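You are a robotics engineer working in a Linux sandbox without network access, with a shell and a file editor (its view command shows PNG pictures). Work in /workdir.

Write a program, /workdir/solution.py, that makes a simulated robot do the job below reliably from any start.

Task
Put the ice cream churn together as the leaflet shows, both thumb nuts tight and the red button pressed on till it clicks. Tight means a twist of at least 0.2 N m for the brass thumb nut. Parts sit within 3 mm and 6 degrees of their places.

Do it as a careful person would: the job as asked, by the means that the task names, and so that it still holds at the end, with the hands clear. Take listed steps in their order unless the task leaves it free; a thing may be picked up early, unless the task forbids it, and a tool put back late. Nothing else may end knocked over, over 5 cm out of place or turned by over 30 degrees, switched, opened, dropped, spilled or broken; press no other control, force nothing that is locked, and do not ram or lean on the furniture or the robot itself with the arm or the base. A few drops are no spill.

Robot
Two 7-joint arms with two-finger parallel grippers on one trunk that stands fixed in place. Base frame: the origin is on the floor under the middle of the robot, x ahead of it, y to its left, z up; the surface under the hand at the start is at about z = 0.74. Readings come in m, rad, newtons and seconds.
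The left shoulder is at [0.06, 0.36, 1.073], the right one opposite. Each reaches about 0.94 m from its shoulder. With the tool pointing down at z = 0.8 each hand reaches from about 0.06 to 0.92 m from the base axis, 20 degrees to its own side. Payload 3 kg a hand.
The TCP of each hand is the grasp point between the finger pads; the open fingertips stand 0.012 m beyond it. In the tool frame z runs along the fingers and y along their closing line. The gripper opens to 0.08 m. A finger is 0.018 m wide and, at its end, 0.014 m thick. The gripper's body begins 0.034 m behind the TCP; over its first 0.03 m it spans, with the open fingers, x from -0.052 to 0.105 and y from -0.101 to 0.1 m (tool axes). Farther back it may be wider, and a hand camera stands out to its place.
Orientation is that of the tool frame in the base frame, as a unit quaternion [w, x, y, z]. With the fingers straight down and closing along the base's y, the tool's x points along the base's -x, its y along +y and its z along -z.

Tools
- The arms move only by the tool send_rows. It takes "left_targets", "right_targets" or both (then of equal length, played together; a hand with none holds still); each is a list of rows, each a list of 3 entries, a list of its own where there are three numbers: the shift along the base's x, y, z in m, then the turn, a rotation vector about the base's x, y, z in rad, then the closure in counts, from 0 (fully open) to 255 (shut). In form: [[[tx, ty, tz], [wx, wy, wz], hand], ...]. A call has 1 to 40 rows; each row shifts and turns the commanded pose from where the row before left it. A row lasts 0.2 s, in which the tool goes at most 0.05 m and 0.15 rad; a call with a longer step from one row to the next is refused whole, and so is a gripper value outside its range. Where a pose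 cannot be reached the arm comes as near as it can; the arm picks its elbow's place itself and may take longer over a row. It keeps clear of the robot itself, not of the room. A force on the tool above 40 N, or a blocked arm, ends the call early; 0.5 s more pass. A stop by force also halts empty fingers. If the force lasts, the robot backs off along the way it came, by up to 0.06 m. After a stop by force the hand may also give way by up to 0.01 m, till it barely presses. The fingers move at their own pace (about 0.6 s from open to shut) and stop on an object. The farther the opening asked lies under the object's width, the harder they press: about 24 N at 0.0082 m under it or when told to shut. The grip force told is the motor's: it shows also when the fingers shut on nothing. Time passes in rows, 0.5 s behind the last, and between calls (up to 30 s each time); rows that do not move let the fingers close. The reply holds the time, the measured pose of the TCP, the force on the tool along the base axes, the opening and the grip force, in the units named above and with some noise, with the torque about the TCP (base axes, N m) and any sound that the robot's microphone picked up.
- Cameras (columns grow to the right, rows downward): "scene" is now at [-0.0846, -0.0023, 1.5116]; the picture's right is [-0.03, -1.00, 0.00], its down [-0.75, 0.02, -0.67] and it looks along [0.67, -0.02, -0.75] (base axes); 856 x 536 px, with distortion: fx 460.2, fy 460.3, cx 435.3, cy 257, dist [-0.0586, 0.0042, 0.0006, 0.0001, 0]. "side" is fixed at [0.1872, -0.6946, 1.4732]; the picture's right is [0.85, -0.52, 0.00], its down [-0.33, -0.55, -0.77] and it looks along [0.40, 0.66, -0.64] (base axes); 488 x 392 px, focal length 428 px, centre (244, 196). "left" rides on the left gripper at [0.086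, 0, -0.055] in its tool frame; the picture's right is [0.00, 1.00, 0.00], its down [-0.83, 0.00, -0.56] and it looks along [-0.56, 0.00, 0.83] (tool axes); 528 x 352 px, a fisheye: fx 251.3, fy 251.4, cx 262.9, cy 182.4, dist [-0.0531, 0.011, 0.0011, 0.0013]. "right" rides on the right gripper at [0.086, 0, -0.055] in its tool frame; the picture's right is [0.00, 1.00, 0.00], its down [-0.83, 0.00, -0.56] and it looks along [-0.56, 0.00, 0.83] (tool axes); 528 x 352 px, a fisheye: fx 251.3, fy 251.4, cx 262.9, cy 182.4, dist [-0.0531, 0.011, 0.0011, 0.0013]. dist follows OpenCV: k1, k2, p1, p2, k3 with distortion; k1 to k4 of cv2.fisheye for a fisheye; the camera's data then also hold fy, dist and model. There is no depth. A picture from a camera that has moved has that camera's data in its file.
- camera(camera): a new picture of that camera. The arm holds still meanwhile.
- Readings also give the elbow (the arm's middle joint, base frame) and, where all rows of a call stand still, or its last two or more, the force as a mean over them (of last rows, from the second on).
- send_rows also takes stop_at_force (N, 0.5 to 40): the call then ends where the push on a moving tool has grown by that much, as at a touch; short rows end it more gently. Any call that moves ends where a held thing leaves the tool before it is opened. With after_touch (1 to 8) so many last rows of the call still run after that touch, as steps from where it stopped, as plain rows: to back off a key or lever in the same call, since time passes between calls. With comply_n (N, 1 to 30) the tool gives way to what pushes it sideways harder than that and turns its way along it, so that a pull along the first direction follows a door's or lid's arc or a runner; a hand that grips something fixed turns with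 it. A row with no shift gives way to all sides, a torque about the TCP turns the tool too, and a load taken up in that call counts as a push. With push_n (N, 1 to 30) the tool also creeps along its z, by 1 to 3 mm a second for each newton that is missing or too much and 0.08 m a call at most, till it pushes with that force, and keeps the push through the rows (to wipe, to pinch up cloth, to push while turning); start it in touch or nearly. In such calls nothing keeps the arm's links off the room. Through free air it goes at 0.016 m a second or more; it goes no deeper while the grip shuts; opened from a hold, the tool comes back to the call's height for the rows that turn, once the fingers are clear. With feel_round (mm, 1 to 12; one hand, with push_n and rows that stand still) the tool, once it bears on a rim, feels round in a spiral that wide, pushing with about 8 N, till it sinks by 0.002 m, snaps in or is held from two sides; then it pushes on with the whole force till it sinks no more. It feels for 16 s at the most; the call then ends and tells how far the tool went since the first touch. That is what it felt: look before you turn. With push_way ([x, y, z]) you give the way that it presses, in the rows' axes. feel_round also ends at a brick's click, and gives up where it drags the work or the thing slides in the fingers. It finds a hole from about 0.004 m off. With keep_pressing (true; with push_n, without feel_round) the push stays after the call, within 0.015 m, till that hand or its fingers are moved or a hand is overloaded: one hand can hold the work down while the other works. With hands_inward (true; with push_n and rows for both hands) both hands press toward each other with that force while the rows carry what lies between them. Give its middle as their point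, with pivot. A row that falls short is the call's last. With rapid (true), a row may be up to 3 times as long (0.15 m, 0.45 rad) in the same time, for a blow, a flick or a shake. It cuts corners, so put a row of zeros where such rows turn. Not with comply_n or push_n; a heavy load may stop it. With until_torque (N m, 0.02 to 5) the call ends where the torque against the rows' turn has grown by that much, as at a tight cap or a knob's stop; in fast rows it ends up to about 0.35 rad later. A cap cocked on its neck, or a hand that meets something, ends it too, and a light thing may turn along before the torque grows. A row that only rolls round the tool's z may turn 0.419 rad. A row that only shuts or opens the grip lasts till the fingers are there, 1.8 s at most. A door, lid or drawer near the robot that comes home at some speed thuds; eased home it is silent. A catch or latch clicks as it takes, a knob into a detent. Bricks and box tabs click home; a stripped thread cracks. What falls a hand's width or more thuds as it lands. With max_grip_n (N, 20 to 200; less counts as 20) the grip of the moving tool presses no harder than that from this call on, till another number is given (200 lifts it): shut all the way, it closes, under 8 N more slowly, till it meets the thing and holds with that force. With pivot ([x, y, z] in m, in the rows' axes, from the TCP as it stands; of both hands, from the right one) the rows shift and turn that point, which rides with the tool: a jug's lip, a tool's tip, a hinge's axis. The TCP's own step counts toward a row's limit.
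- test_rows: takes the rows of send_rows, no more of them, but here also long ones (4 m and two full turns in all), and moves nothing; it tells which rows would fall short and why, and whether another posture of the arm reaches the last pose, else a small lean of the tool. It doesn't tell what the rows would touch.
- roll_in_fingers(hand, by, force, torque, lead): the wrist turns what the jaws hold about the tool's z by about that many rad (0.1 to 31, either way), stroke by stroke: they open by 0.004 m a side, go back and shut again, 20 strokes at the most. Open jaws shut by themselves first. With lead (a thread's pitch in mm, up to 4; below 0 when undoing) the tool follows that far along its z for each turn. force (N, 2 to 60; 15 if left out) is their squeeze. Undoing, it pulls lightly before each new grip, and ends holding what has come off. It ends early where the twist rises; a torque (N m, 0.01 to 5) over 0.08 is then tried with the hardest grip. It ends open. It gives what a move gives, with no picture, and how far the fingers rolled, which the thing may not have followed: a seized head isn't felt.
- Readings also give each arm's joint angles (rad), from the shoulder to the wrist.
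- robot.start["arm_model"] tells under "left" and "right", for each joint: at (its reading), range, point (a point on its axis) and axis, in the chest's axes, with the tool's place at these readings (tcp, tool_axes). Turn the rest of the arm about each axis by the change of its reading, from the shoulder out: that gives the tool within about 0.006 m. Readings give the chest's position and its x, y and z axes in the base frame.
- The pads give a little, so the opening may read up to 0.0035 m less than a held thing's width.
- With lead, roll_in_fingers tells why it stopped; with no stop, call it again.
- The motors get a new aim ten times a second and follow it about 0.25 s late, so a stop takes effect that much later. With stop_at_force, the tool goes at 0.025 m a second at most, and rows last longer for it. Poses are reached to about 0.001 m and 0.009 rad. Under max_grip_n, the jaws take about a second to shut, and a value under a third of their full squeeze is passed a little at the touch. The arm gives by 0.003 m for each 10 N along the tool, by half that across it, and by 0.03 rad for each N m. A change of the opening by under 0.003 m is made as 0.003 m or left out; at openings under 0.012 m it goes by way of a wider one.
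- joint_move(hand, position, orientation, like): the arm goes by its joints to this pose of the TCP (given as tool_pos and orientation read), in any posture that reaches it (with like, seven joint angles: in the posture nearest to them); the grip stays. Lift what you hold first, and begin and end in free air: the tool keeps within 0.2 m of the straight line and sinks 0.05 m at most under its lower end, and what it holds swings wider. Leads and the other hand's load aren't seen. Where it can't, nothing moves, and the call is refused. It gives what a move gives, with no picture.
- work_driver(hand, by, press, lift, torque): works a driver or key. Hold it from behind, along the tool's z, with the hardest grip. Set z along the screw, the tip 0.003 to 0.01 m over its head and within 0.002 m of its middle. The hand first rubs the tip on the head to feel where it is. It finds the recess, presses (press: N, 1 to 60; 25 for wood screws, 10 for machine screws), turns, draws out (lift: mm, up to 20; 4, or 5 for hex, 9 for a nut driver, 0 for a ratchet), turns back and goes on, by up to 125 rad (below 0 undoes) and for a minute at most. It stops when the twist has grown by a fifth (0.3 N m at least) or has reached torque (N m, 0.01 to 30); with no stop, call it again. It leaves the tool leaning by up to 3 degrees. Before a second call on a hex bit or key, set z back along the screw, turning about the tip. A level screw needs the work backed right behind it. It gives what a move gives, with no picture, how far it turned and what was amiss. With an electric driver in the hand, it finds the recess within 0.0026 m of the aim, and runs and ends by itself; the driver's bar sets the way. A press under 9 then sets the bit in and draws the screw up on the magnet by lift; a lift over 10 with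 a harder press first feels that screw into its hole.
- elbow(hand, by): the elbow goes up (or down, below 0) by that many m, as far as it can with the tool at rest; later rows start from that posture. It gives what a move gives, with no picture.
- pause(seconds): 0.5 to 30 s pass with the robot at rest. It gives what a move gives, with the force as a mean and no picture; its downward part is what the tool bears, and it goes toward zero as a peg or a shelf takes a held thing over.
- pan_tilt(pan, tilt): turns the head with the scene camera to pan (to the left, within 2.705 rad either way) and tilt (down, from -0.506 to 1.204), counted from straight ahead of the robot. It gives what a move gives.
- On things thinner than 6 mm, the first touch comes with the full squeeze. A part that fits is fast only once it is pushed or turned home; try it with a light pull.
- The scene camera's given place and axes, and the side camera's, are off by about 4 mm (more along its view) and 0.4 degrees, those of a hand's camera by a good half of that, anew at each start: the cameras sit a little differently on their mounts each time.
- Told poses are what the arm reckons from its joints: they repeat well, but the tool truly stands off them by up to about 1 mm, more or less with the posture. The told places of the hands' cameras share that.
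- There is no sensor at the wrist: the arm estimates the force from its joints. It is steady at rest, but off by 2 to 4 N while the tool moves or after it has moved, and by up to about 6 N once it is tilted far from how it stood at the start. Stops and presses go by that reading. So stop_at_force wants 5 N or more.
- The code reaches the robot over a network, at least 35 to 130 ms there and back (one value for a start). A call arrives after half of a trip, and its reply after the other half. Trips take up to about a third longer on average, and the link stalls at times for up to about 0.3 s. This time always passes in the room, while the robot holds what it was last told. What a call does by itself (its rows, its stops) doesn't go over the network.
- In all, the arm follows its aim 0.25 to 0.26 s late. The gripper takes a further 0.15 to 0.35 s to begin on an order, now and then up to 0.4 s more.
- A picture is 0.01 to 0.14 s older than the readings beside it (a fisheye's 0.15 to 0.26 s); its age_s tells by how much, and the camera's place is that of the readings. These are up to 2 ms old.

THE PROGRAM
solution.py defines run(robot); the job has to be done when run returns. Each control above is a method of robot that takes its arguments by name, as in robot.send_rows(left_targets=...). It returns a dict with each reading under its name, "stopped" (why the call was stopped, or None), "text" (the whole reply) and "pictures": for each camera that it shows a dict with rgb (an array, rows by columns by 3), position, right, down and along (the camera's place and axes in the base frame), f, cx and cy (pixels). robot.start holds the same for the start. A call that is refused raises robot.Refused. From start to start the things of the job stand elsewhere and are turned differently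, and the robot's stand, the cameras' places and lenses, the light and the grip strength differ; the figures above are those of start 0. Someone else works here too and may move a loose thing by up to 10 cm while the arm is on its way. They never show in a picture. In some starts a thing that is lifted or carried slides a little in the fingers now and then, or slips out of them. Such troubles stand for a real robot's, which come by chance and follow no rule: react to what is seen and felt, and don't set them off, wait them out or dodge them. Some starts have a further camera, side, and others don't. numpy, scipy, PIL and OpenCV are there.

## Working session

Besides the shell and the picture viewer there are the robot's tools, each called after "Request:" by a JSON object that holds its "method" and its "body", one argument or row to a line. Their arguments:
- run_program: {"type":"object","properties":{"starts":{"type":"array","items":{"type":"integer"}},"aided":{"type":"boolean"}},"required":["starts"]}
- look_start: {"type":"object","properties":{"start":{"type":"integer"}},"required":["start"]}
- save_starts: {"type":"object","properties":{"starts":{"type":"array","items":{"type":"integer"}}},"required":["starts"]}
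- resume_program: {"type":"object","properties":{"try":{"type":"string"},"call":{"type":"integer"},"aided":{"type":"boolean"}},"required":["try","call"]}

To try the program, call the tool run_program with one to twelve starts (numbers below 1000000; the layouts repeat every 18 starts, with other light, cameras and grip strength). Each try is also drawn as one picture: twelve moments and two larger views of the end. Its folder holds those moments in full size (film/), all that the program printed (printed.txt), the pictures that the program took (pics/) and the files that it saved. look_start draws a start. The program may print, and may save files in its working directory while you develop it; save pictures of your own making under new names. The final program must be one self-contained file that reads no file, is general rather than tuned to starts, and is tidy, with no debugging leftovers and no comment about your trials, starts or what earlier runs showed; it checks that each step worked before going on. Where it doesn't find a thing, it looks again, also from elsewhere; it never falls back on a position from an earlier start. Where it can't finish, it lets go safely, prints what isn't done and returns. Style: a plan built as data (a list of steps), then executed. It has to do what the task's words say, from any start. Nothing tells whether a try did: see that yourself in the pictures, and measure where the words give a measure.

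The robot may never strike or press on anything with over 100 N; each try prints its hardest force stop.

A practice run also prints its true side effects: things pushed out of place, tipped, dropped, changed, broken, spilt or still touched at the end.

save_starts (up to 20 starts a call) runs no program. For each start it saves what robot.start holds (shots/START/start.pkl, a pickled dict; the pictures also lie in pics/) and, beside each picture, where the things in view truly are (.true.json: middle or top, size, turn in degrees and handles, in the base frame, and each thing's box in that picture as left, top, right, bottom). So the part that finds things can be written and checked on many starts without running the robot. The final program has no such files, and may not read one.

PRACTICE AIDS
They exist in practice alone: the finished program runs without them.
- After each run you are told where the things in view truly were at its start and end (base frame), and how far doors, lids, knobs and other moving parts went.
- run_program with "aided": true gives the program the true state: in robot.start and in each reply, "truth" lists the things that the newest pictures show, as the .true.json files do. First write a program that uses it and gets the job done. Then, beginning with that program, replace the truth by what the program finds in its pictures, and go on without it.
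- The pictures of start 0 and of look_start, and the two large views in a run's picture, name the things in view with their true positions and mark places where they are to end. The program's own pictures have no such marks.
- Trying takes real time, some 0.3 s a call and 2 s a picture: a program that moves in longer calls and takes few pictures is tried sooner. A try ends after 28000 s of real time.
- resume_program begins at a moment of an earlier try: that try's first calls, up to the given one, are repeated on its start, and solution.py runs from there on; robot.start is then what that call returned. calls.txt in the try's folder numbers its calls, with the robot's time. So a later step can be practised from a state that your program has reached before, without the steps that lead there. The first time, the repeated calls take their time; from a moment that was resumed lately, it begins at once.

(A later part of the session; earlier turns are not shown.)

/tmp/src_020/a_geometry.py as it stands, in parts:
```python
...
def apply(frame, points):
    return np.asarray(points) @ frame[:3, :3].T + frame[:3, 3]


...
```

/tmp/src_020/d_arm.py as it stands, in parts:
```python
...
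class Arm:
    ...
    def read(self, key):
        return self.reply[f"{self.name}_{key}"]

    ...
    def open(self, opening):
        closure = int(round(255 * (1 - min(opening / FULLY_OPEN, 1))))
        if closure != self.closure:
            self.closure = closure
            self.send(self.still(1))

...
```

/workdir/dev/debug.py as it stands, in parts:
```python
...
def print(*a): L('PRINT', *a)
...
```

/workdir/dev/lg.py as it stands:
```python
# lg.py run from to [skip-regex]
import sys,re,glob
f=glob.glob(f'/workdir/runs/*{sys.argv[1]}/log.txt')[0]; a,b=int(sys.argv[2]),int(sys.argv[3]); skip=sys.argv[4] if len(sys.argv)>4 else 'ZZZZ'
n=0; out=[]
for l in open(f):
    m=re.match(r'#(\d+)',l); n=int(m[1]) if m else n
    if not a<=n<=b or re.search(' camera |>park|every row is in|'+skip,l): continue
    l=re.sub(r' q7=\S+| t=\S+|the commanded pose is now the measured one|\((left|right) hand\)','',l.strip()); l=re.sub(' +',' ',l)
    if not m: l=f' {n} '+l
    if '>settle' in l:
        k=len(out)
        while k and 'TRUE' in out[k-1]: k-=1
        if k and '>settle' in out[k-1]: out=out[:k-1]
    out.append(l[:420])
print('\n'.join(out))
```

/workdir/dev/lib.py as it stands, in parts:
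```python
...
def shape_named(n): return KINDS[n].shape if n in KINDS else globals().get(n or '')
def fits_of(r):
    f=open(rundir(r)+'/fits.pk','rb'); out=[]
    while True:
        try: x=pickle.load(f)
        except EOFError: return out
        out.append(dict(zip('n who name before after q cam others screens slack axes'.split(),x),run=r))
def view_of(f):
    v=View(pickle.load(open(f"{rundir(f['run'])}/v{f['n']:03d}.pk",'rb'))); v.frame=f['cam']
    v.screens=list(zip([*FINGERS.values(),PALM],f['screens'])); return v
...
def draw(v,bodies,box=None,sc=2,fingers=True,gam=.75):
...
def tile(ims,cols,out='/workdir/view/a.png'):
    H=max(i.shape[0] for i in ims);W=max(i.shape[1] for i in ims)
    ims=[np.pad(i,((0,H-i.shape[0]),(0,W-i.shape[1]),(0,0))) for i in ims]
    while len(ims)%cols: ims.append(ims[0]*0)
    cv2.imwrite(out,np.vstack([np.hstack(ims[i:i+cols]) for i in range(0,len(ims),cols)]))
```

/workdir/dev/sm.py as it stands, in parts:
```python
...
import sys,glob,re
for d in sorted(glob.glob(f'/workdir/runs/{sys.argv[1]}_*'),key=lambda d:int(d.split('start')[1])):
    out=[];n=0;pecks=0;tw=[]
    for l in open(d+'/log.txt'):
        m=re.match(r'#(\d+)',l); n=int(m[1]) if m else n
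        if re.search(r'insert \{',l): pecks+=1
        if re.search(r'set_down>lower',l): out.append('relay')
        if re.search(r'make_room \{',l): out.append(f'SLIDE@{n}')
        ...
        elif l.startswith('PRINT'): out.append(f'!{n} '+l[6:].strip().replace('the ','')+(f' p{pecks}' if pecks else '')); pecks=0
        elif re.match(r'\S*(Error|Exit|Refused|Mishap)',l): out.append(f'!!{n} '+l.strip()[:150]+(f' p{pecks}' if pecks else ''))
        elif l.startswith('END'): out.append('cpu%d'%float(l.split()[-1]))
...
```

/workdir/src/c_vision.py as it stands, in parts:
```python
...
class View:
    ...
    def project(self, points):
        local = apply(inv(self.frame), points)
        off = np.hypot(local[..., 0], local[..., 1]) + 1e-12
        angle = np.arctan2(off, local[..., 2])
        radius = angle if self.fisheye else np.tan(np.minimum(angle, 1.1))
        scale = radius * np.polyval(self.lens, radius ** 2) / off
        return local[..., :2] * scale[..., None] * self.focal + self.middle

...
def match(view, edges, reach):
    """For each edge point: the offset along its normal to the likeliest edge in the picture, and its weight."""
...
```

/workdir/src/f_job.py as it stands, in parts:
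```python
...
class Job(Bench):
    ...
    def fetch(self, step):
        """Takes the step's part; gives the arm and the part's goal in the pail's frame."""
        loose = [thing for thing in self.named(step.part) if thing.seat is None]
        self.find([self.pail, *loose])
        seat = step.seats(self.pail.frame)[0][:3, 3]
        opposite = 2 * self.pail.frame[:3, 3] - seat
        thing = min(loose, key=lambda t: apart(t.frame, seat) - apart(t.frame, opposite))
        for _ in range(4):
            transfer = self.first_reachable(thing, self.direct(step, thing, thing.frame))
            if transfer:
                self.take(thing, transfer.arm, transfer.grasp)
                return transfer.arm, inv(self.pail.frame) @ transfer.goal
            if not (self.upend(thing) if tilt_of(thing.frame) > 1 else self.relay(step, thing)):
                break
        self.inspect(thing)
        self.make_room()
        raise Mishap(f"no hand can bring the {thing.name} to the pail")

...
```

Request:
{"method": "run_program", "body": {
  "starts": [1,3,4,5,6,8,10,11],
  "aided": true
}}

```text
start 1: the program ran to its end; ended at 956 s after 333 calls; force stops 0; side effects: none; picture: runs/021_start1/film.png
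truly, at the start (base frame, m): wooden churn pail middle [0.545, 0.104, 0.815], turned -73.0 degrees; churn can middle [0.546, 0.323, 0.784], turned -118.0 degrees; churn paddle middle [0.667, 0.309, 0.821], turned 4.0 degrees; blue can lid middle [0.573, 0.503, 0.754], turned 24.0 degrees; red churn bridge middle [0.695, -0.324, 0.753], turned -87.0 degrees; churn crank middle [0.702, 0.057, 0.762], turned -70.0 degrees; brass thumb nut middle [0.572, -0.164, 0.748], turned -10.0 degrees; brass thumb nut middle [0.773, -0.074, 0.748], turned -137.0 degrees; red crank button middle [0.862, -0.163, 0.748], turned 38.0 degrees; churn leaflet middle [0.935, 0.2, 0.873], turned -92.0 degrees
truly, at the end (base frame, m): wooden churn pail middle [0.544, 0.104, 0.815], turned -73.0 degrees; churn can middle [0.543, 0.314, 0.784], turned -78.0 degrees; churn paddle middle [0.784, 0.276, 0.769], turned 22.0 degrees; blue can lid middle [0.711, 0.51, 0.754], turned -121.0 degrees; red churn bridge middle [0.7, -0.327, 0.753], turned -78.0 degrees; churn crank middle [0.624, -0.141, 0.751], turned 60.0 degrees; brass thumb nut middle [0.54, -0.173, 0.748], turned -37.0 degrees; brass thumb nut middle [0.773, -0.074, 0.748], turned -137.0 degrees; red crank button middle [0.775, -0.201, 0.748], turned -52.0 degrees; churn leaflet middle [0.935, 0.2, 0.873], turned -92.0 degrees

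start 3: the program ran to its end; ended at 971 s after 399 calls; force stops 0; side effects: churn can on the floor; picture: runs/021_start3/film.png
truly, at the start (base frame, m): wooden churn pail middle [0.69, 0.1, 0.815], turned -90.0 degrees; churn can middle [0.546, 0.522, 0.784], turned -152.0 degrees; churn paddle middle [0.692, 0.455, 0.821], turned 54.0 degrees; blue can lid middle [0.52, 0.175, 0.754], turned 105.0 degrees; red churn bridge middle [0.735, -0.109, 0.753], turned 23.0 degrees; churn crank middle [0.612, 0.302, 0.762], turned 86.0 degrees; brass thumb nut middle [0.817, 0.124, 0.748], turned 9.0 degrees; brass thumb nut middle [0.497, -0.217, 0.748], turned 109.0 degrees; red crank button middle [0.535, -0.123, 0.748], turned 52.0 degrees
truly, at the end (base frame, m): wooden churn pail middle [0.65, 0.06, 0.815], turned -90.0 degrees; churn can middle [-0.417, 0.434, 0.043], turned -83.0 degrees; churn paddle middle [0.702, 0.427, 0.821], turned -93.0 degrees; blue can lid middle [0.526, 0.226, 0.754], turned 89.0 degrees; red churn bridge middle [0.626, -0.15, 0.753], turned 149.0 degrees; churn crank middle [0.605, 0.298, 0.762], turned -2.0 degrees; brass thumb nut middle [0.817, 0.124, 0.748], turned 9.0 degrees; brass thumb nut middle [0.888, 0.086, 0.753], turned -151.0 degrees; red crank button middle [0.524, -0.151, 0.748], turned 30.0 degrees

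start 4: the program ran to its end; ended at 1868 s after 421 calls; force stops 1, the hardest at 40 N; side effects: churn paddle on the floor; picture: runs/021_start4/film.png
truly, at the start (base frame, m): wooden churn pail middle [0.767, 0.235, 0.815], turned -100.0 degrees; churn can middle [0.562, 0.249, 0.784], turned -30.0 degrees; churn paddle middle [0.517, 0.041, 0.821], turned 175.0 degrees; blue can lid middle [0.559, 0.409, 0.754], turned -143.0 degrees; red churn bridge middle [0.781, -0.339, 0.753], turned 66.0 degrees; churn crank middle [0.778, -0.059, 0.762], turned -18.0 degrees; brass thumb nut middle [0.652, -0.1, 0.748], turned -85.0 degrees; brass thumb nut middle [0.588, -0.168, 0.748], turned -116.0 degrees; red crank button middle [0.648, -0.162, 0.748], turned 4.0 degrees
truly, at the end (base frame, m): wooden churn pail middle [0.767, 0.235, 0.815], turned -100.0 degrees; churn can middle [0.54, 0.357, 0.79], turned -25.0 degrees; churn paddle middle [0.393, -0.288, 0.029], turned -39.0 degrees; blue can lid middle [0.582, 0.422, 0.754], turned -168.0 degrees; red churn bridge middle [0.625, 0.025, 0.753], turned 152.0 degrees; churn crank middle [0.821, 0.045, 0.752], turned -80.0 degrees; brass thumb nut middle [0.529, -0.004, 0.748], turned 57.0 degrees; brass thumb nut middle [0.573, -0.099, 0.748], turned -116.0 degrees; red crank button middle [0.672, -0.099, 0.748], turned -98.0 degrees

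start 5: the program ran to its end; ended at 1039 s after 464 calls; force stops 0; side effects: churn bridge is still touched; churn bridge was dropped, not set down; picture: runs/021_start5/film.png
truly, at the start (base frame, m): wooden churn pail middle [0.73, -0.133, 0.815], turned 166.0 degrees; churn can middle [0.75, 0.32, 0.784], turned 53.0 degrees; churn paddle middle [0.712, 0.13, 0.821], turned 65.0 degrees; blue can lid middle [0.539, 0.245, 0.754], turned 172.0 degrees; red churn bridge middle [0.742, -0.4, 0.753], turned -115.0 degrees; churn crank middle [0.549, -0.127, 0.762], turned -103.0 degrees; brass thumb nut middle [0.57, 0.117, 0.748], turned -98.0 degrees; brass thumb nut middle [0.523, -0.255, 0.748], turned 45.0 degrees; red crank button middle [0.565, -0.003, 0.748], turned -84.0 degrees
truly, at the end (base frame, m): wooden churn pail middle [0.711, -0.134, 0.815], turned 167.0 degrees; churn can middle [0.864, 0.18, 0.783], turned 56.0 degrees; churn paddle middle [0.729, 0.085, 0.769], turned 49.0 degrees; blue can lid middle [0.551, 0.223, 0.754], turned 175.0 degrees; red churn bridge middle [0.359, -0.691, 1.172], turned 117.0 degrees; churn crank middle [0.531, -0.102, 0.752], turned -170.0 degrees; brass thumb nut middle [0.552, 0.101, 0.748], turned -98.0 degrees; brass thumb nut middle [0.585, -0.201, 0.748], turned 12.0 degrees; red crank button middle [0.55, 0.024, 0.748], turned 76.0 degrees

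start 6: the program ran to its end; ended at 571 s after 256 calls; force stops 0; side effects: none; picture: runs/021_start6/film.png
truly, at the start (base frame, m): wooden churn pail middle [0.665, 0.132, 0.815], turned 90.0 degrees; churn can middle [0.673, 0.334, 0.784], turned -14.0 degrees; churn paddle middle [0.82, 0.281, 0.821], turned -1.0 degrees; blue can lid middle [0.687, 0.537, 0.754], turned -128.0 degrees; red churn bridge middle [0.77, -0.06, 0.753], turned -1.0 degrees; churn crank middle [0.564, -0.172, 0.762], turned -86.0 degrees; brass thumb nut middle [0.76, -0.144, 0.748], turned -108.0 degrees; brass thumb nut middle [0.53, 0.032, 0.748], turned -137.0 degrees; red crank button middle [0.589, -0.281, 0.748], turned 169.0 degrees
truly, at the end (base frame, m): wooden churn pail middle [0.665, 0.132, 0.815], turned 90.0 degrees; churn can middle [0.652, 0.375, 0.784], turned -29.0 degrees; churn paddle middle [0.869, 0.171, 0.769], turned -18.0 degrees; blue can lid middle [0.703, 0.525, 0.754], turned -63.0 degrees; red churn bridge middle [0.576, -0.149, 0.753], turned 134.0 degrees; churn crank middle [0.637, -0.04, 0.752], turned -111.0 degrees; brass thumb nut middle [0.68, -0.181, 0.748], turned -129.0 degrees; brass thumb nut middle [0.53, 0.032, 0.748], turned -137.0 degrees; red crank button middle [0.6, -0.25, 0.748], turned -152.0 degrees

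start 8: the program ran to its end; ended at 759 s after 339 calls; force stops 0; side effects: none; picture: runs/021_start8/film.png
truly, at the start (base frame, m): wooden churn pail middle [0.71, 0.098, 0.815], turned 88.0 degrees; churn can middle [0.489, 0.428, 0.784], turned 107.0 degrees; churn paddle middle [0.737, 0.272, 0.821], turned 98.0 degrees; blue can lid middle [0.731, 0.469, 0.754], turned -39.0 degrees; red churn bridge middle [0.715, -0.213, 0.753], turned 50.0 degrees; churn crank middle [0.573, -0.165, 0.762], turned 105.0 degrees; brass thumb nut middle [0.507, -0.312, 0.748], turned -74.0 degrees; brass thumb nut middle [0.454, 0.083, 0.748], turned -140.0 degrees; red crank button middle [0.541, -0.016, 0.748], turned 131.0 degrees; churn leaflet middle [0.944, 0.088, 0.873], turned -88.0 degrees
truly, at the end (base frame, m): wooden churn pail middle [0.71, 0.098, 0.815], turned 88.0 degrees; churn can middle [0.502, 0.426, 0.784], turned 108.0 degrees; churn paddle middle [0.475, 0.247, 0.821], turned 39.0 degrees; blue can lid middle [0.803, 0.426, 0.754], turned 141.0 degrees; red churn bridge middle [0.526, -0.049, 0.753], turned 46.0 degrees; churn crank middle [0.759, -0.071, 0.751], turned -168.0 degrees; brass thumb nut middle [0.524, -0.302, 0.748], turned 80.0 degrees; brass thumb nut middle [0.454, 0.083, 0.748], turned -140.0 degrees; red crank button middle [0.484, 0.03, 0.748], turned 49.0 degrees

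start 10: the program ran to its end; ended at 1183 s after 444 calls; force stops 1, the hardest at 48 N; side effects: churn can on the floor; picture: runs/021_start10/film.png
truly, at the start (base frame, m): wooden churn pail middle [0.661, 0.165, 0.815], turned -101.0 degrees; churn can middle [0.48, 0.099, 0.784], turned -117.0 degrees; churn paddle middle [0.739, 0.405, 0.821], turned 134.0 degrees; blue can lid middle [0.562, 0.446, 0.754], turned 78.0 degrees; red churn bridge middle [0.713, -0.129, 0.753], turned -83.0 degrees; churn crank middle [0.542, 0.334, 0.762], turned -172.0 degrees; brass thumb nut middle [0.792, -0.11, 0.748], turned -159.0 degrees; brass thumb nut middle [0.588, -0.026, 0.748], turned 131.0 degrees; red crank button middle [0.564, -0.151, 0.748], turned 49.0 degrees
truly, at the end (base frame, m): wooden churn pail middle [0.661, 0.165, 0.815], turned -101.0 degrees; churn can middle [-2.424, 4.801, 0.042], turned -83.0 degrees; churn paddle middle [0.656, 0.35, 0.769], turned -150.0 degrees; blue can lid middle [0.607, 0.297, 0.754], turned 21.0 degrees; red churn bridge middle [0.674, -0.076, 0.753], turned -71.0 degrees; churn crank middle [0.542, 0.15, 0.762], turned -179.0 degrees; brass thumb nut middle [0.792, -0.11, 0.748], turned -159.0 degrees; brass thumb nut middle [0.546, -0.073, 0.748], turned 17.0 degrees; red crank button middle [0.598, -0.174, 0.748], turned -95.0 degrees

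start 11: the program ran to its end; ended at 1394 s after 595 calls; force stops 1, the hardest at 41 N; side effects: churn nut on the floor; picture: runs/021_start11/film.png
truly, at the start (base frame, m): wooden churn pail middle [0.526, 0.059, 0.815], turned -88.0 degrees; churn can middle [0.425, 0.28, 0.784], turned -164.0 degrees; churn paddle middle [0.622, 0.305, 0.821], turned 8.0 degrees; blue can lid middle [0.536, 0.5, 0.754], turned -121.0 degrees; red churn bridge middle [0.632, -0.253, 0.753], turned 14.0 degrees; churn crank middle [0.408, -0.151, 0.762], turned -8.0 degrees; brass thumb nut middle [0.652, 0.005, 0.748], turned -57.0 degrees; brass thumb nut middle [0.56, -0.117, 0.748], turned -178.0 degrees; red crank button middle [0.353, -0.05, 0.748], turned -39.0 degrees
truly, at the end (base frame, m):
```

```bash
cd /workdir; cat > dev/fl.py <<'E'
# fl.py NNN : summary of the falling experiment
import sys,glob,re,itertools
for d in sorted(glob.glob(f'/workdir/runs/{sys.argv[1]}_*'),key=lambda d:int(d.split('start')[1])):
    out=[];n=0;true={}
    for l in open(d+'/log.txt'):
        m=re.match(r'#(\d+)',l); n=int(m[1]) if m else n
        m=re.search(r'TRUE (\w+) (\S+) z (\S+) yaw \S+ tilt (\S+)',l)
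        if m: true[m[1]]=f'{m[2]} z{m[3]} t{float(m[4]):.0f}'
        if 'set_down>lower' in l: out.append((n,'set'))
        if l.startswith('PRINT FOUND'):
            w=l.split(); m=re.search(r'\((\S+),(\S+),(\S+)\).*tilt (\S+)',l)
            out.append((n,f"\n   {w[2]} true {true.get(w[2])} seen "+(f'({float(m[1]):.0f},{float(m[2]):.0f}) t{float(m[4]):.0f}' if m else '-')))
        elif l.startswith('PRINT'): out.append((n,re.sub(r'(the )?(crank|paddle|nut|button|lid|bridge|can)\b ?','',l[6:].strip().replace('no hand can bring','nohand').replace('to the pail',''))[:60].strip()))
        elif re.match(r'\S*(Error|Exit|Refused|Mishap)',l): out.append((n,'!! '+l.strip()[:150]))
    o=[]
    for k,g in itertools.groupby(out,key=lambda x:x[1]):
        g=list(g); o.append(k+(f' x{len(g)}' if len(g)>1 else '')+(f'@{g[0][0]}' if k not in('OK',) else ''))
    print(d.split('start')[1]+':',re.sub(r'OK; set( x\d)?@\d+','OK','; '.join(o)))
E
python3 dev/fl.py 021
```

```text
1: set@23; 
   crank true (624,-141) z-26..47 t157 seen -@45; does not lie as it did@55; is not where it was@57; does not lie as it did@66; is not where it was@68; nohand@75; does not lie as it did@80; 
   paddle true (784,276) z-26..83 t90 seen (755,350) t90@100; nohand x6@102; 
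   nut true (540,-173) z0..16 t180 seen (540,-173) t0@132; does not lie as it did@135; nohand@137; does not lie as it did@140; nohand@142; does not lie as it did@145; nohand@147; set@162; 
   button true (783,-199) z0..16 t0 seen (784,-197) t0@184; OK; 
   lid true (720,466) z0..28 t180 seen (722,463) t178@220; the left arm did not get there (out of reach) x2@227; is not where it was@236; does not lie as it did@243; the left arm did not get there (out of reach) x2@250; 
   bridge true (699,-351) z0..26 t0 seen (699,-350) t0@272; OK; 
   can true (541,236) z0..88 t0 seen (541,236) t0@309; OK; the right arm did not get there (out of reach)@333
3: 
   crank true (570,256) z0..44 t0 seen -@41; set@59; is not where it was@65; set@83; OK; 
   paddle true (680,619) z-26..83 t90 seen -@123; set@147; OK; 
   nut true (888,86) z-6..32 t90 seen -@188; nohand x6@196; prelude does not lie as it did@210; 
   button true (617,-62) z0..16 t180 seen (619,-63) t0@228; set@242; OK; prelude is not in the fingers@277; 
   lid true (493,254) z0..28 t0 seen (493,254) t0@297; OK; 
   bridge true (645,-170) z0..26 t0 seen (644,-170) t0@334; OK; 
   can true (-417,434) z-757..-637 t90 seen (366,503) t90@371; does not lie as it did@374; nohand@376; is not where it was@379; does not lie as it did x3@390
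4: prelude does not lie as it did@10; set@25; 
   crank true (821,45) z-5..29 t86 seen (839,78) t88@45; nohand x6@47; 
   paddle true (393,-288) z-766..-657 t90 seen -@75; is not where it was x6@100; 
   nut true (529,-4) z0..16 t0 seen (529,-4) t0@225; OK; 
   button true (687,-104) z0..16 t180 seen (688,-104) t0@262; OK; 
   lid true (640,394) z0..28 t0 seen (640,393) t0@299; OK; 
   bridge true (646,19) z0..26 t0 seen (645,19) t0@361; OK; 
   can true (540,357) z-1..101 t9 seen (536,352) t0@397; is not where it was@400; the right arm did not get there (out of reach) x2@408; does not lie as it did@414; the right arm did not get there (out of reach)@415; does not lie as it did@420
5: set@36; 
   crank true (531,-102) z-5..29 t86 seen (562,-117) t87@57; nohand x6@61; set@101; 
   paddle true (729,85) z-26..83 t90 seen (666,139) t90@125; nohand x6@130; 
   nut true (585,-201) z0..16 t0 seen (582,-201) t0@166; OK; 
   button true (555,24) z-4..24 t88 seen (561,28) t92@207; nohand@209; set@225; OK; 
   lid true (543,205) z0..28 t0 seen (541,206) t0@276; OK; 
   bridge true (805,-366) z0..26 t180 seen (803,-365) t178@319; is not in the fingers x2@330; nohand@354; is not in the fingers@366; does not lie as it did@378; is not in the fingers@393; 
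   can true (864,180) z-4..90 t90 seen -@418; is not where it was@430; nohand@439; is not where it was@445; nohand@453; does not lie as it did@458; nohand@461
6: 
   crank true (637,-40) z-5..29 t86 seen (626,-6) t87@23; nohand x6@25; 
   paddle true (869,171) z-26..83 t90 seen (892,247) t90@53; nohand x6@55; 
   nut true (680,-181) z0..16 t180 seen (679,-182) t177@84; nohand@86; does not lie as it did@89; nohand x4@91; 
   button true (665,-216) z0..16 t180 seen (666,-217) t0@115; OK; 
   lid true (648,558) z0..28 t0 seen (646,557) t0@151; OK; 
   bridge true (573,-151) z0..26 t0 seen (573,-151) t0@187; OK; 
   can true (718,351) z0..88 t0 seen (716,351) t0@233; OK
8: set@21; 
   crank true (759,-71) z-26..47 t157 seen (794,-65) t157@43; nohand@48; does not lie as it did@51; nohand x2@53; does not lie as it did@58; nohand@60; 
   paddle true (586,270) z-26..83 t90 seen (534,331) t90@79; set@94; OK; 
   nut true (606,-288) z0..16 t0 seen (605,-288) t0@134; OK; prelude does not lie as it did@156; 
   button true (484,30) z0..16 t180 seen (483,29) t0@175; does not lie as it did x4@178; nohand@193; does not lie as it did@198; 
   lid true (825,395) z0..28 t180 seen (825,393) t178@216; the left arm did not get there (out of reach) x2@223; nohand@227; is not where it was@233; does not lie as it did@241; the left arm did not get there (out of reach)@248; prelude the left arm did not get there (out of reach)@249; set@264; 
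   bridge true (566,-56) z0..26 t0 seen (565,-56) t0@286; OK; 
   can true (442,325) z0..88 t0 seen (442,325) t0@321; OK
10: 
   crank true (542,150) z0..44 t0 seen (572,151) t0@26; nohand x6@28; 
   paddle true (634,341) z-41..94 t100 seen (612,414) t98@57; nohand x6@59; 
   nut true (543,-152) z0..16 t0 seen (544,-152) t0@88; OK; prelude is not where it was@110; set@128; 
   button true (565,-235) z-4..24 t88 seen (566,-241) t94@150; nohand x2@152; set x2@172; OK; 
   lid true (580,299) z0..28 t180 seen (580,299) t179@232; the left arm did not get there (stopped in row 4 (left hand)@242; nohand x5@245; set@282; 
   bridge true (672,-29) z0..26 t0 seen (672,-29) t0@306; set@323; OK; 
   can true (-894,2161) z-748..-646 t90 seen (323,288) t92@361; is not where it was@367; does not lie as it did@385; the right arm did not get there (out of reach) x4@399
11: 
   crank true (468,-159) z-5..29 t86 seen (477,-192) t88@28; nohand x6@30; 
   paddle true (764,396) z-26..83 t90 seen (765,318) t89@60; set@74; OK; 
   nut true (-651,671) z-742..-710 t90 seen -@117; is nowhere to be seen x6@161; 
   button true (373,-131) z-4..24 t86 seen (372,-131) t0@400; does not lie as it did@408; nohand x5@411; 
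   lid true (668,466) z0..28 t180 seen (667,468) t178@455; the left arm did not get there (out of reach) x2@467; nohand@473; the left arm did not get there (stopped in row 4 (left hand)@484; nohand@488; is not where it was@496; 
   bridge true (632,-253) z0..26 t0 seen (551,-231) t0@520; OK; 
   can true (425,280) z0..88 t0 seen (368,165) t0@570; OK
```

```bash
cd /workdir && cat dev/ov.py; for a in "3 228 236" "4 262 270" "6 115 123" "8 175 186" "1 132 141" "6 84 90" "11 400 410"; do set -- $a; echo == $1; python3 dev/lg.py 021_start$1 $2 $3 | grep -E "(fit refine|detect) (button|nut)" | sed 's/ d=.*//' | cut -c1-150 | head -6; done
```

```text
# ov.py cols run:n[:x0:y0:x1:y1:scale][r] ...   overlay of the last fit made on picture n (r: raw)
exec(open('/workdir/dev/lib.py').read())
cv2.imwrite('/workdir/view/a.png',np.zeros((8,8,3),np.uint8))
ims=[]
for a in sys.argv[2:]:
    raw=a.endswith('r'); r,n,*b=a.rstrip('r').split(':'); b=list(map(int,b))
    r=r.replace('/','_start')
    n=min((int(f[-7:-3].strip('v')) for f in glob.glob(rundir(r)+'/v*.pk')),key=lambda k:abs(k-int(n)-.1))
    F=[f for f in fits_of(r) if f['n']==n]
    if F and not raw: f=F[-1]; v=view_of(f); B=[(shape_named(f['name']),f['after'])]+others_of(f)
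    else: v=View(pickle.load(open(f'{rundir(r)}/v{n:03d}.pk','rb'))); B=[]
    im=draw(v,B,b[:4] if len(b)>1 else None,b[-1] if b else 1); cv2.putText(im,r.split('start')[1]+':%d'%n,(3,15),0,.5,(0,255,255),1); ims.append(im)
tile(ims,int(sys.argv[1]))
== 3
 228 detect button 0.6s 0.97 (619.3,-62.6,0.0) yaw 2.5 tilt 0.0; 1.00 (618.0,-63.4,15.7) yaw -3.6 tilt 177.8
 231 fit refine button q=0.88 (619.0,-62.6,1.4) yaw 0.9 tilt 0.0
 231 detect button 0.8s 0.88 (619.0,-62.5,0.0) yaw -6.2 tilt 0.0; 0.85 (619.0,-62.6,0.0) yaw 3.2 tilt 0.0
 234 fit refine button q=0.73 (619.2,-60.8,0.8) yaw -8.9 tilt 0.0
 234 detect button 1.0s 0.77 (619.2,-60.7,0.0) yaw 2.2 tilt 0.0; 0.92 (616.6,-63.7,15.9) yaw -7.2 tilt 174.8
== 4
 262 detect button 0.6s 1.00 (688.2,-104.4,0.0) yaw 2.8 tilt 0.0; 0.95 (687.2,-104.0,15.9) yaw 0.6 tilt 175.4
 265 fit refine button q=0.88 (687.9,-106.4,1.2) yaw 2.1 tilt 0.0
 265 detect button 0.8s 0.87 (687.9,-106.4,0.0) yaw -0.1 tilt 0.0; 0.93 (687.4,-104.4,15.7) yaw 1.2 tilt 177.9
 265 detect nut 0.2s 0.97 (572.0,-100.4,0.0) yaw 19.3 tilt 0.0; 0.96 (572.0,-100.4,0.0) yaw 19.5 tilt 0.0
 268 fit refine button q=0.91 (687.7,-106.1,1.7) yaw 6.0 tilt 0.0
 268 detect button 0.8s 0.91 (687.7,-106.1,0.0) yaw 2.8 tilt 0.0; 0.88 (687.7,-106.1,0.0) yaw 7.5 tilt 0.0
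== 6
 115 detect button 0.5s 0.99 (665.9,-216.7,0.0) yaw 0.3 tilt 0.0; 0.99 (665.9,-216.7,0.0) yaw 0.3 tilt 0.0
 118 fit refine button q=0.85 (665.8,-216.5,1.0) yaw 4.1 tilt 0.0
 118 detect button 0.6s 0.83 (665.9,-216.4,0.0) yaw 0.8 tilt 0.0; 0.83 (665.8,-216.4,0.0) yaw 0.3 tilt 0.0
 118 detect nut 0.6s 0.88 (679.6,-181.9,15.6) yaw 2.7 tilt 178.5; 0.87 (679.6,-182.0,15.5) yaw 3.5 tilt 178.8
 121 fit refine button q=0.86 (665.8,-215.9,1.8) yaw -1.8 tilt 0.0
 121 detect button 0.5s 0.83 (665.8,-215.9,0.0) yaw -2.5 tilt 0.0; 0.97 (664.7,-217.6,15.7) yaw -4.0 tilt 178.1
== 8
 175 detect button 0.5s 1.00 (483.0,29.3,0.0) yaw 0.2 tilt 0.0; 1.00 (483.0,29.3,0.0) yaw -1.9 tilt 0.0
 178 fit refine button q=0.72 (484.3,26.5,1.0) yaw 6.2 tilt 0.0
 178 detect button 0.7s 0.98 (483.5,29.4,15.7) yaw 0.7 tilt 178.2; 0.98 (483.5,29.4,15.7) yaw -3.4 tilt 177.9
 178 detect nut 0.2s 0.82 (453.1,81.5,0.0) yaw 39.3 tilt 0.0; 0.82 (453.1,81.5,0.0) yaw 39.3 tilt 0.0
 183 fit refine button q=0.94 (484.4,29.1,15.7) yaw -0.8 tilt 175.6
 183 detect button 0.5s 0.81 (483.1,31.4,0.0) yaw 2.2 tilt 0.0; 0.79 (483.3,31.3,0.0) yaw -4.4 tilt 0.0
== 1
 132 detect nut 0.6s 0.94 (772.5,-72.7,0.0) yaw 0.5 tilt 0.0; 0.88 (772.7,-73.0,0.0) yaw 13.1 tilt 0.0
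 135 fit refine nut q=0.49 (537.5,-174.5,-0.3) yaw 7.8 tilt 0.0
 135 detect nut 1.3s 0.66 (540.0,-172.8,15.5) yaw 6.6 tilt 178.7; 0.65 (540.0,-173.1,15.8) yaw 10.1 tilt 177.2
 137 fit refine nut q=0.90 (540.5,-172.5,15.5) yaw 2.6 tilt 178.0
 137 detect nut 0.4s 0.83 (539.7,-173.6,0.0) yaw -0.5 tilt 0.0; 0.81 (539.6,-173.7,0.0) yaw 2.4 tilt 0.0
 140 fit refine nut q=0.44 (538.2,-175.1,-0.2) yaw 13.1 tilt 0.0
== 6
 84 detect nut 0.3s 0.98 (528.9,30.4,0.0) yaw 35.3 tilt 0.0; 0.96 (529.1,30.5,0.0) yaw -2.2 tilt 0.0
 86 fit refine nut q=0.93 (679.3,-181.8,16.0) yaw 7.0 tilt 176.2
 86 detect nut 0.3s 0.85 (679.0,-183.2,0.0) yaw 6.6 tilt 0.0; 0.84 (679.1,-183.4,0.0) yaw 6.1 tilt 0.0
 89 fit refine nut q=0.42 (678.5,-185.0,-0.5) yaw 5.1 tilt 0.0
 89 detect nut 0.7s 0.94 (679.6,-181.7,15.5) yaw 5.8 tilt 178.5; 0.93 (679.6,-181.7,15.5) yaw 5.8 tilt 178.6
== 11
 400 detect button 0.8s 0.91 (371.5,-130.6,0.0) yaw -1.5 tilt 0.0; 0.98 (368.9,-136.3,9.8) yaw 154.3 tilt 88.4
 408 fit refine button q=0.39 (371.1,-130.4,-0.1) yaw 0.3 tilt 0.0
 408 detect button 0.8s 0.93 (369.3,-137.5,9.8) yaw 157.8 tilt 88.2; 0.93 (369.3,-137.5,9.8) yaw 157.9 tilt 88.2
```

```bash
cd /workdir && cat > dev/zo.py <<'E'
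# zo.py cols run:n:name ... zoom on the named thing's last fit in picture n (raw)
exec(open('/workdir/dev/lib.py').read())
ims=[]
for a in sys.argv[2:]:
    r,n,name,*o=a.split(':'); r=r.replace('/','_start')
    f=[f for f in fits_of(r) if f['n']==int(n) and f['name']==name][-1]; v=view_of(f); s=shape_named(name)
    p=v.project(apply(f['after'],s.corners)); c=(p.min(0)+p.max(0))/2; h=int(np.ptp(p,axis=0).max()*.75)+3
    box=[int(c[0])-h,int(c[1])-h,int(c[0])+h,int(c[1])+h]
    im=cv2.resize(draw(v,[(s,f['after'])] if o else [],box,max(1,120//h),False),(220,220),interpolation=cv2.INTER_CUBIC); cv2.putText(im,a.split('/')[1],(3,15),0,.45,(0,255,255),1); ims.append(im)
tile(ims,int(sys.argv[1]))
E
python3 dev/zo.py 5 021/3:231:button 021/3:234:button 021/4:265:button 021/4:268:button 021/6:118:button 021/8:178:button 021/1:135:nut 021/1:137:nut 021/6:89:nut 021/1:187:button
```

```text
(no output)
```

View /workdir/view/a.png

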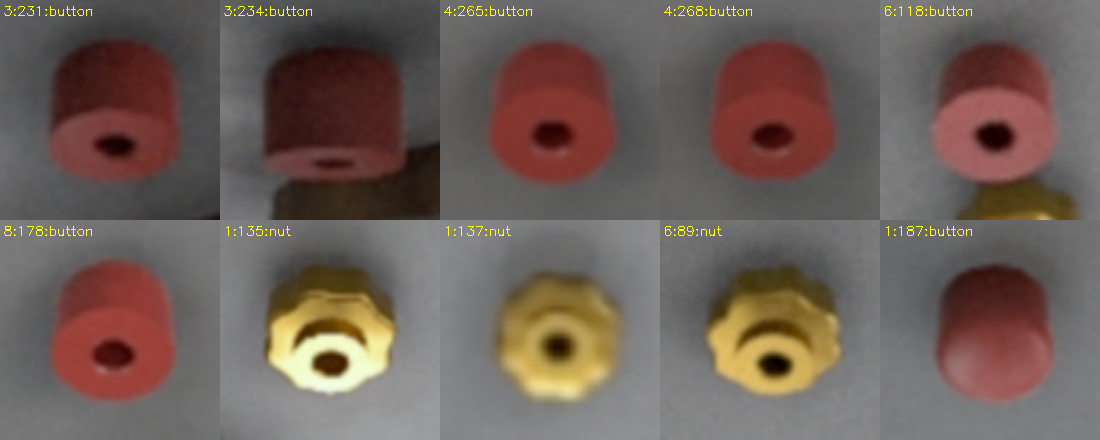

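```bash
cd /workdir && f(){ awk -v a=$2 -v b=$3 '/^#/{n=substr($1,2)+0} n>=a&&n<=b&&/^(#|PRINT)/' runs/021_start$1/log.txt | sed 's/ t=[0-9.]*//; s/ Tz[^ ]*//; s/approached as far as the arm can/~/' | cut -c1-250; echo; }; f 1 221 229; f 1 330 333; f 4 404 409; f 10 238 243; f 11 480 484; grep -n "40 N\|stopped in row" runs/021_start4/log.txt | grep -v touch | cut -c1-400 | head -3
```

```text
#221 test_rows move>first_reachable>can_follow {left: 7} every row is in reach
#222  move>take>travel {left: 16} (722.8,446.3,62.0) F[1.6,-0.3,-0.4] o=80.0 g=0.1 q7=-0.0,0.8,-0.0,1.7,-0.7,0.9,-1.1 
#223 camera move>take>look {camera: left} 
#224  take>_o>open {left: 1} (722.8,446.3,62.1) F[1.6,-0.3,-0.5] o=51.0 g=0.0 q7=-0.0,0.8,-0.0,1.7,-0.7,0.9,-1.1 
#225  upend>move>take {left: 4} (720.8,448.5,40.5) F[1.0,-0.2,0.5] o=51.0 g=0.0 q7=-0.0,0.8,-0.0,1.7,-0.7,0.8,-1.0 
#226 camera move>take>look {camera: left} 
#227  move>take>settle {left: 4} (725.5,456.7,35.6) F[-1.9,-5.9,31.9] o=51.0 g=0.0 q7=0.1,0.9,-0.1,1.6,-0.9,0.9,-0.9 
PRINT the left arm did not get there (out of reach)
#228 test_rows move>first_reachable>can_follow {left: 9} every row is in reach
#229  move>take>travel {left: 12} (717.3,484.5,52.7) F[2.8,0.9,-1.1] o=51.0 g=0.1 q7=-0.6,0.8,0.5,1.6,-0.1,0.8,-1.8 
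PRINT the left arm did not get there (out of reach)

#330  let_go>_o>open {right: 1} (508.1,285.2,105.3) F[1.0,-1.3,-1.5] o=28.0 g=0.0 q7=0.9,1.3,0.3,0.5,-0.5,1.5,-0.8 
#331  put_back>set_down {right: 3} (504.4,287.6,129.7) F[-1.1,0.3,-0.8] o=28.0 g=0.1 q7=0.9,1.3,0.3,0.4,-0.5,1.5,-0.8 
#332 elbow withdraw>park>raise_elbow {hand: left,by: 0.3} (360.3,689.0,432.7) F[0.8,0.9,-0.4] o=80.0 g=0.1 q7=-2.8,0.7,2.3,2.2,-0.5,1.4,-0.1 left hand out of reach, ~: row 1
#333  withdraw>park {right: 30} (504.4,287.7,129.7) F[-0.1,0.5,-0.1] o=28.0 g=0.1 q7=0.9,1.3,0.3,0.5,-0.5,1.5,-0.8 right hand out of reach, ~: row 1 (row 1: the arm is stretched; short by 0.04 m and 0.0 rad)
PRINT the right arm did not get there (out of reach)

#404  fetch>find>travel {left: 17} (799.0,403.9,309.3) F[1.6,-0.2,1.6] o=80.0 g=0.0 q7=-0.4,0.7,0.5,1.1,-0.3,1.4,-1.2 
#405 camera fetch>find>look {camera: left} 
#406  first_reachable>make_way_for>park {left: 17} (358.9,689.4,432.1) F[2.6,0.2,-0.3] o=80.0 g=0.0 q7=-1.0,-0.4,0.1,2.2,0.0,1.3,-0.6 
#407 test_rows move>first_reachable>can_follow {right: 10} every row is in reach
#408  move>take>travel {right: 36} (400.2,-385.5,260.2) F[-0.5,-0.7,0.3] o=67.0 g=0.1 q7=-0.9,-1.7,1.4,3.0,1.6,1.2,-2.2 right hand out of reach, ~: row 19 (row 19: joint 2, 4 at its end (1 is at the shoulder); short by 0.01 m and 0.052 rad)
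PRINT the right arm did not get there (out of reach)
#409 test_rows move>first_reachable>can_follow {right: 7} every row is in reach

#238 camera move>take>look {camera: left} 
#239  take>_o>open {left: 1} (561.7,299.2,103.7) F[1.6,0.8,3.1] o=50.9 g=0.1 q7=-1.3,1.0,1.3,2.5,-2.0,0.8,-1.7 
#240  upend>move>take {left: 6} (564.2,300.6,42.0) F[1.8,0.3,3.8] o=50.9 g=0.6 q7=-1.2,1.1,1.1,2.4,-2.1,0.8,-1.7 
#241 camera move>take>look {camera: left} 
#242  move>take>settle {left: 4} (574.1,297.4,36.8) F[0.4,1.0,9.3] o=50.9 g=0.5 q7=-1.2,1.1,1.1,2.4,-2.4,0.8,-1.5 stopped in row 4 (left hand): the force on the tool passed its limit at 48 N (the readings are from after the stop); the commanded pose 
PRINT the left arm did not get there (stopped in row 4 (left hand): the force on the tool passed its limit at 48 N (the readings are from after the stop); the commanded pose is now the measured one)
#243  inspect>look_at>travel {left: 10} (582.7,300.2,250.6) F[1.7,0.6,1.8] o=50.9 g=0.1 q7=-1.3,0.9,1.6,2.2,-1.0,1.3,-2.3 

#480  upend>move>take {left: 4} (654.1,467.1,39.4) F[1.1,-1.1,0.4] o=51.6 g=0.1 q7=-0.7,1.0,0.7,1.4,-0.5,1.4,0.4 
#481 camera move>take>look {camera: left} 
#482  move>take>settle {left: 14} (640.4,461.1,27.6) F[-1.5,4.7,15.1] o=51.3 g=0.0 q7=-0.5,1.1,0.7,1.3,-0.9,1.7,-0.6 
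#483  move>take>settle {left: 4} (639.9,460.1,26.6) F[-1.3,11.7,28.5] o=51.3 g=0.1 q7=-0.5,1.1,0.7,1.3,-0.9,1.7,-0.6 
#484  move>take>settle {left: 4} (641.8,459.8,26.3) F[2.1,-0.8,5.5] o=51.3 g=0.1 q7=-0.5,1.1,0.7,1.3,-0.9,1.7,-0.6 stopped in row 4 (left hand): the force on the tool passed its limit at 41 N (the readings are from after the stop); the commanded pose
PRINT the left arm did not get there (stopped in row 4 (left hand): the force on the tool passed its limit at 41 N (the readings are from after the stop); the commanded pose is now the measured one)

68:#26  let_go>_o>open {right: 1} t=69.8 (722.8,-0.2,14.6) F[0.8,-0.3,1.3] Tz0.15 o=48.7 g=0.0 q7=0.4,1.2,0.3,1.1,-0.6,1.0,-1.1 stopped in row 1 (right hand): the force on the tool passed its limit at 40 N (the readings are from after the stop); the commanded pose is now the measured one
```

```bash
cd /workdir && python3 dev/lg.py 021_start4 7 32 | grep -v "TRUE \(can\|paddle\|lid\|bridge\|nut\|button\|pail\)\|detect \(nut\|button\)" | cut -c1-210
```

```text
#9 move>take>travel {right: 28} (766.5,-57.1,53.3) F[1.7,-0.4,-0.6] Tz0.1 o=80.0 g=0.1
 9 TRUE crank (845,-133) z 0..44 yaw -23.0 tilt 0
 10 calib [-0.74 2.06 -1.84] [-0.04 -0. 0.04]
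 10 fit refine crank q=0.00 (766.4,-56.1,0.0) yaw -17.8 tilt 0.0 d=[0. 0. 0.] r=[0. 0. 0.]
 10 detect crank 0.6s
 10 detect crank 3.1s 0.96 (819.6,-123.7,0.0) yaw -22.8 tilt 0.0; 0.96 (819.7,-123.7,0.0) yaw -22.8 tilt 0.0
 10 PRINT prelude the crank does not lie as it did
#12 move>take>travel {right: 35} (810.2,-121.9,54.5) F[0.5,-0.5,-0.7] Tz0.08 o=80.0 g=0.0
 13 fit refine crank q=0.86 (818.4,-122.6,0.3) yaw -22.8 tilt 0.0 d=[-1.3 1.1 0.3] r=[-0. -0. -0.]
#14 take>_o>open {right: 1} (810.2,-122.1,54.5) F[0.4,-0.4,-0.5] Tz0.09 o=49.0 g=0.0
#15 relay>move>take {right: 3} (809.1,-120.7,39.3) F[-0.2,0.5,-0.1] Tz0.02 o=49.0 g=0.0
 16 fit refine crank q=0.76 (818.5,-122.7,0.4) yaw -22.8 tilt 0.0 d=[ 0.1 -0.1 0.4] r=[-0. -0. 0.1]
 16 detect crank 2.2s 0.76 (818.5,-122.7,0.0) yaw -22.8 tilt 0.0; 0.76 (818.5,-122.7,0.0) yaw -22.8 tilt 0.0
#18 move>take>settle {right: 4} (817.1,-121.9,14.7) F[1.5,-0.4,0.8] Tz0.13 o=49.0 g=0.0
#19 move>take>shut {right: 1,max_grip_n: 200} (817.1,-121.9,14.8) F[1.5,-0.5,0.8] Tz0.12 o=24.8 g=25.1
 19 TRUE crank (845,-134) z 0..44 yaw -22.0 tilt 0
#20 relay>move>take {right: 1} (817.1,-121.9,14.9) F[1.5,-0.4,0.8] Tz0.1 o=24.8 g=25.2
 21 fit take crank q=0.81 (818.8,-123.1,0.2) yaw -22.4 tilt 0.1 d=[ 0.2 -0.6 0.2] r=[0.1 0. 0.4]
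#22 move>set_down>travel {right: 14} (723.7,0.1,37.1) F[0.4,-0.8,-1.3] Tz0.06 o=24.8 g=24.7
 22 TRUE crank (735,-28) z 22..66 yaw -67.0 tilt 0
 23 fit check_hold crank q=0.83 (724.4,-1.9,22.5) yaw -67.6 tilt 0.4 d=[ 0.1 -0.4 -0. ] r=[ 0. -0.1 -0.2]
 23 fit check_hold crank q=0.86 (724.5,-1.8,22.5) yaw -67.5 tilt 0.4 d=[ 0.1 -0.4 -3.1] r=[ 0.2 -0.1 -0.2]
 23 fit check_hold crank q=0.33 (728.9,-11.0,9.9) yaw -67.2 tilt 12.7 d=[ 0.2 -0.4 1. ] r=[ 1.6 12.9 -0.3]
#24 relay>move>set_down {right: 3} (723.1,-0.1,20.8) F[-0.4,-1.1,-0.4] Tz0.07 o=24.8 g=25.0
 24 TRUE crank (734,-28) z 6..50 yaw -68.0 tilt 0
#25 move>set_down>lower {right: 5,stop_at_force: 7.0} (723.3,-0.3,14.9) F[-0.3,-0.2,2.1] Tz0.11 o=24.8 g=24.1
 25 TRUE crank (735,-28) z 0..44 yaw -68.0 tilt 0
#26 let_go>_o>open {right: 1} (722.8,-0.2,14.6) F[0.8,-0.3,1.3] Tz0.15 o=48.7 g=0.0 stopped in row 1 : the force on the tool passed its limit at 40 N (the readings are from after the stop); 
#27 relay>move>set_down {right: 3} (721.5,6.0,38.8) F[0.1,0.0,-0.2] Tz0.04 o=48.7 g=0.0
#30 fetch>take>travel {left: 28} (725.4,-0.4,54.6) F[0.9,-0.2,0.6] Tz0.03 o=80.0 g=0.1
 31 fit refine crank q=0.98 (723.6,-2.2,0.5) yaw -67.9 tilt 0.0 d=[-1.4 -2.2 0.5] r=[-0. -0. -0.1]
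#32 take>_o>open {left: 1} (725.5,-0.3,54.8) F[0.9,-0.3,0.7] Tz0.01 o=49.0 g=0.1
```

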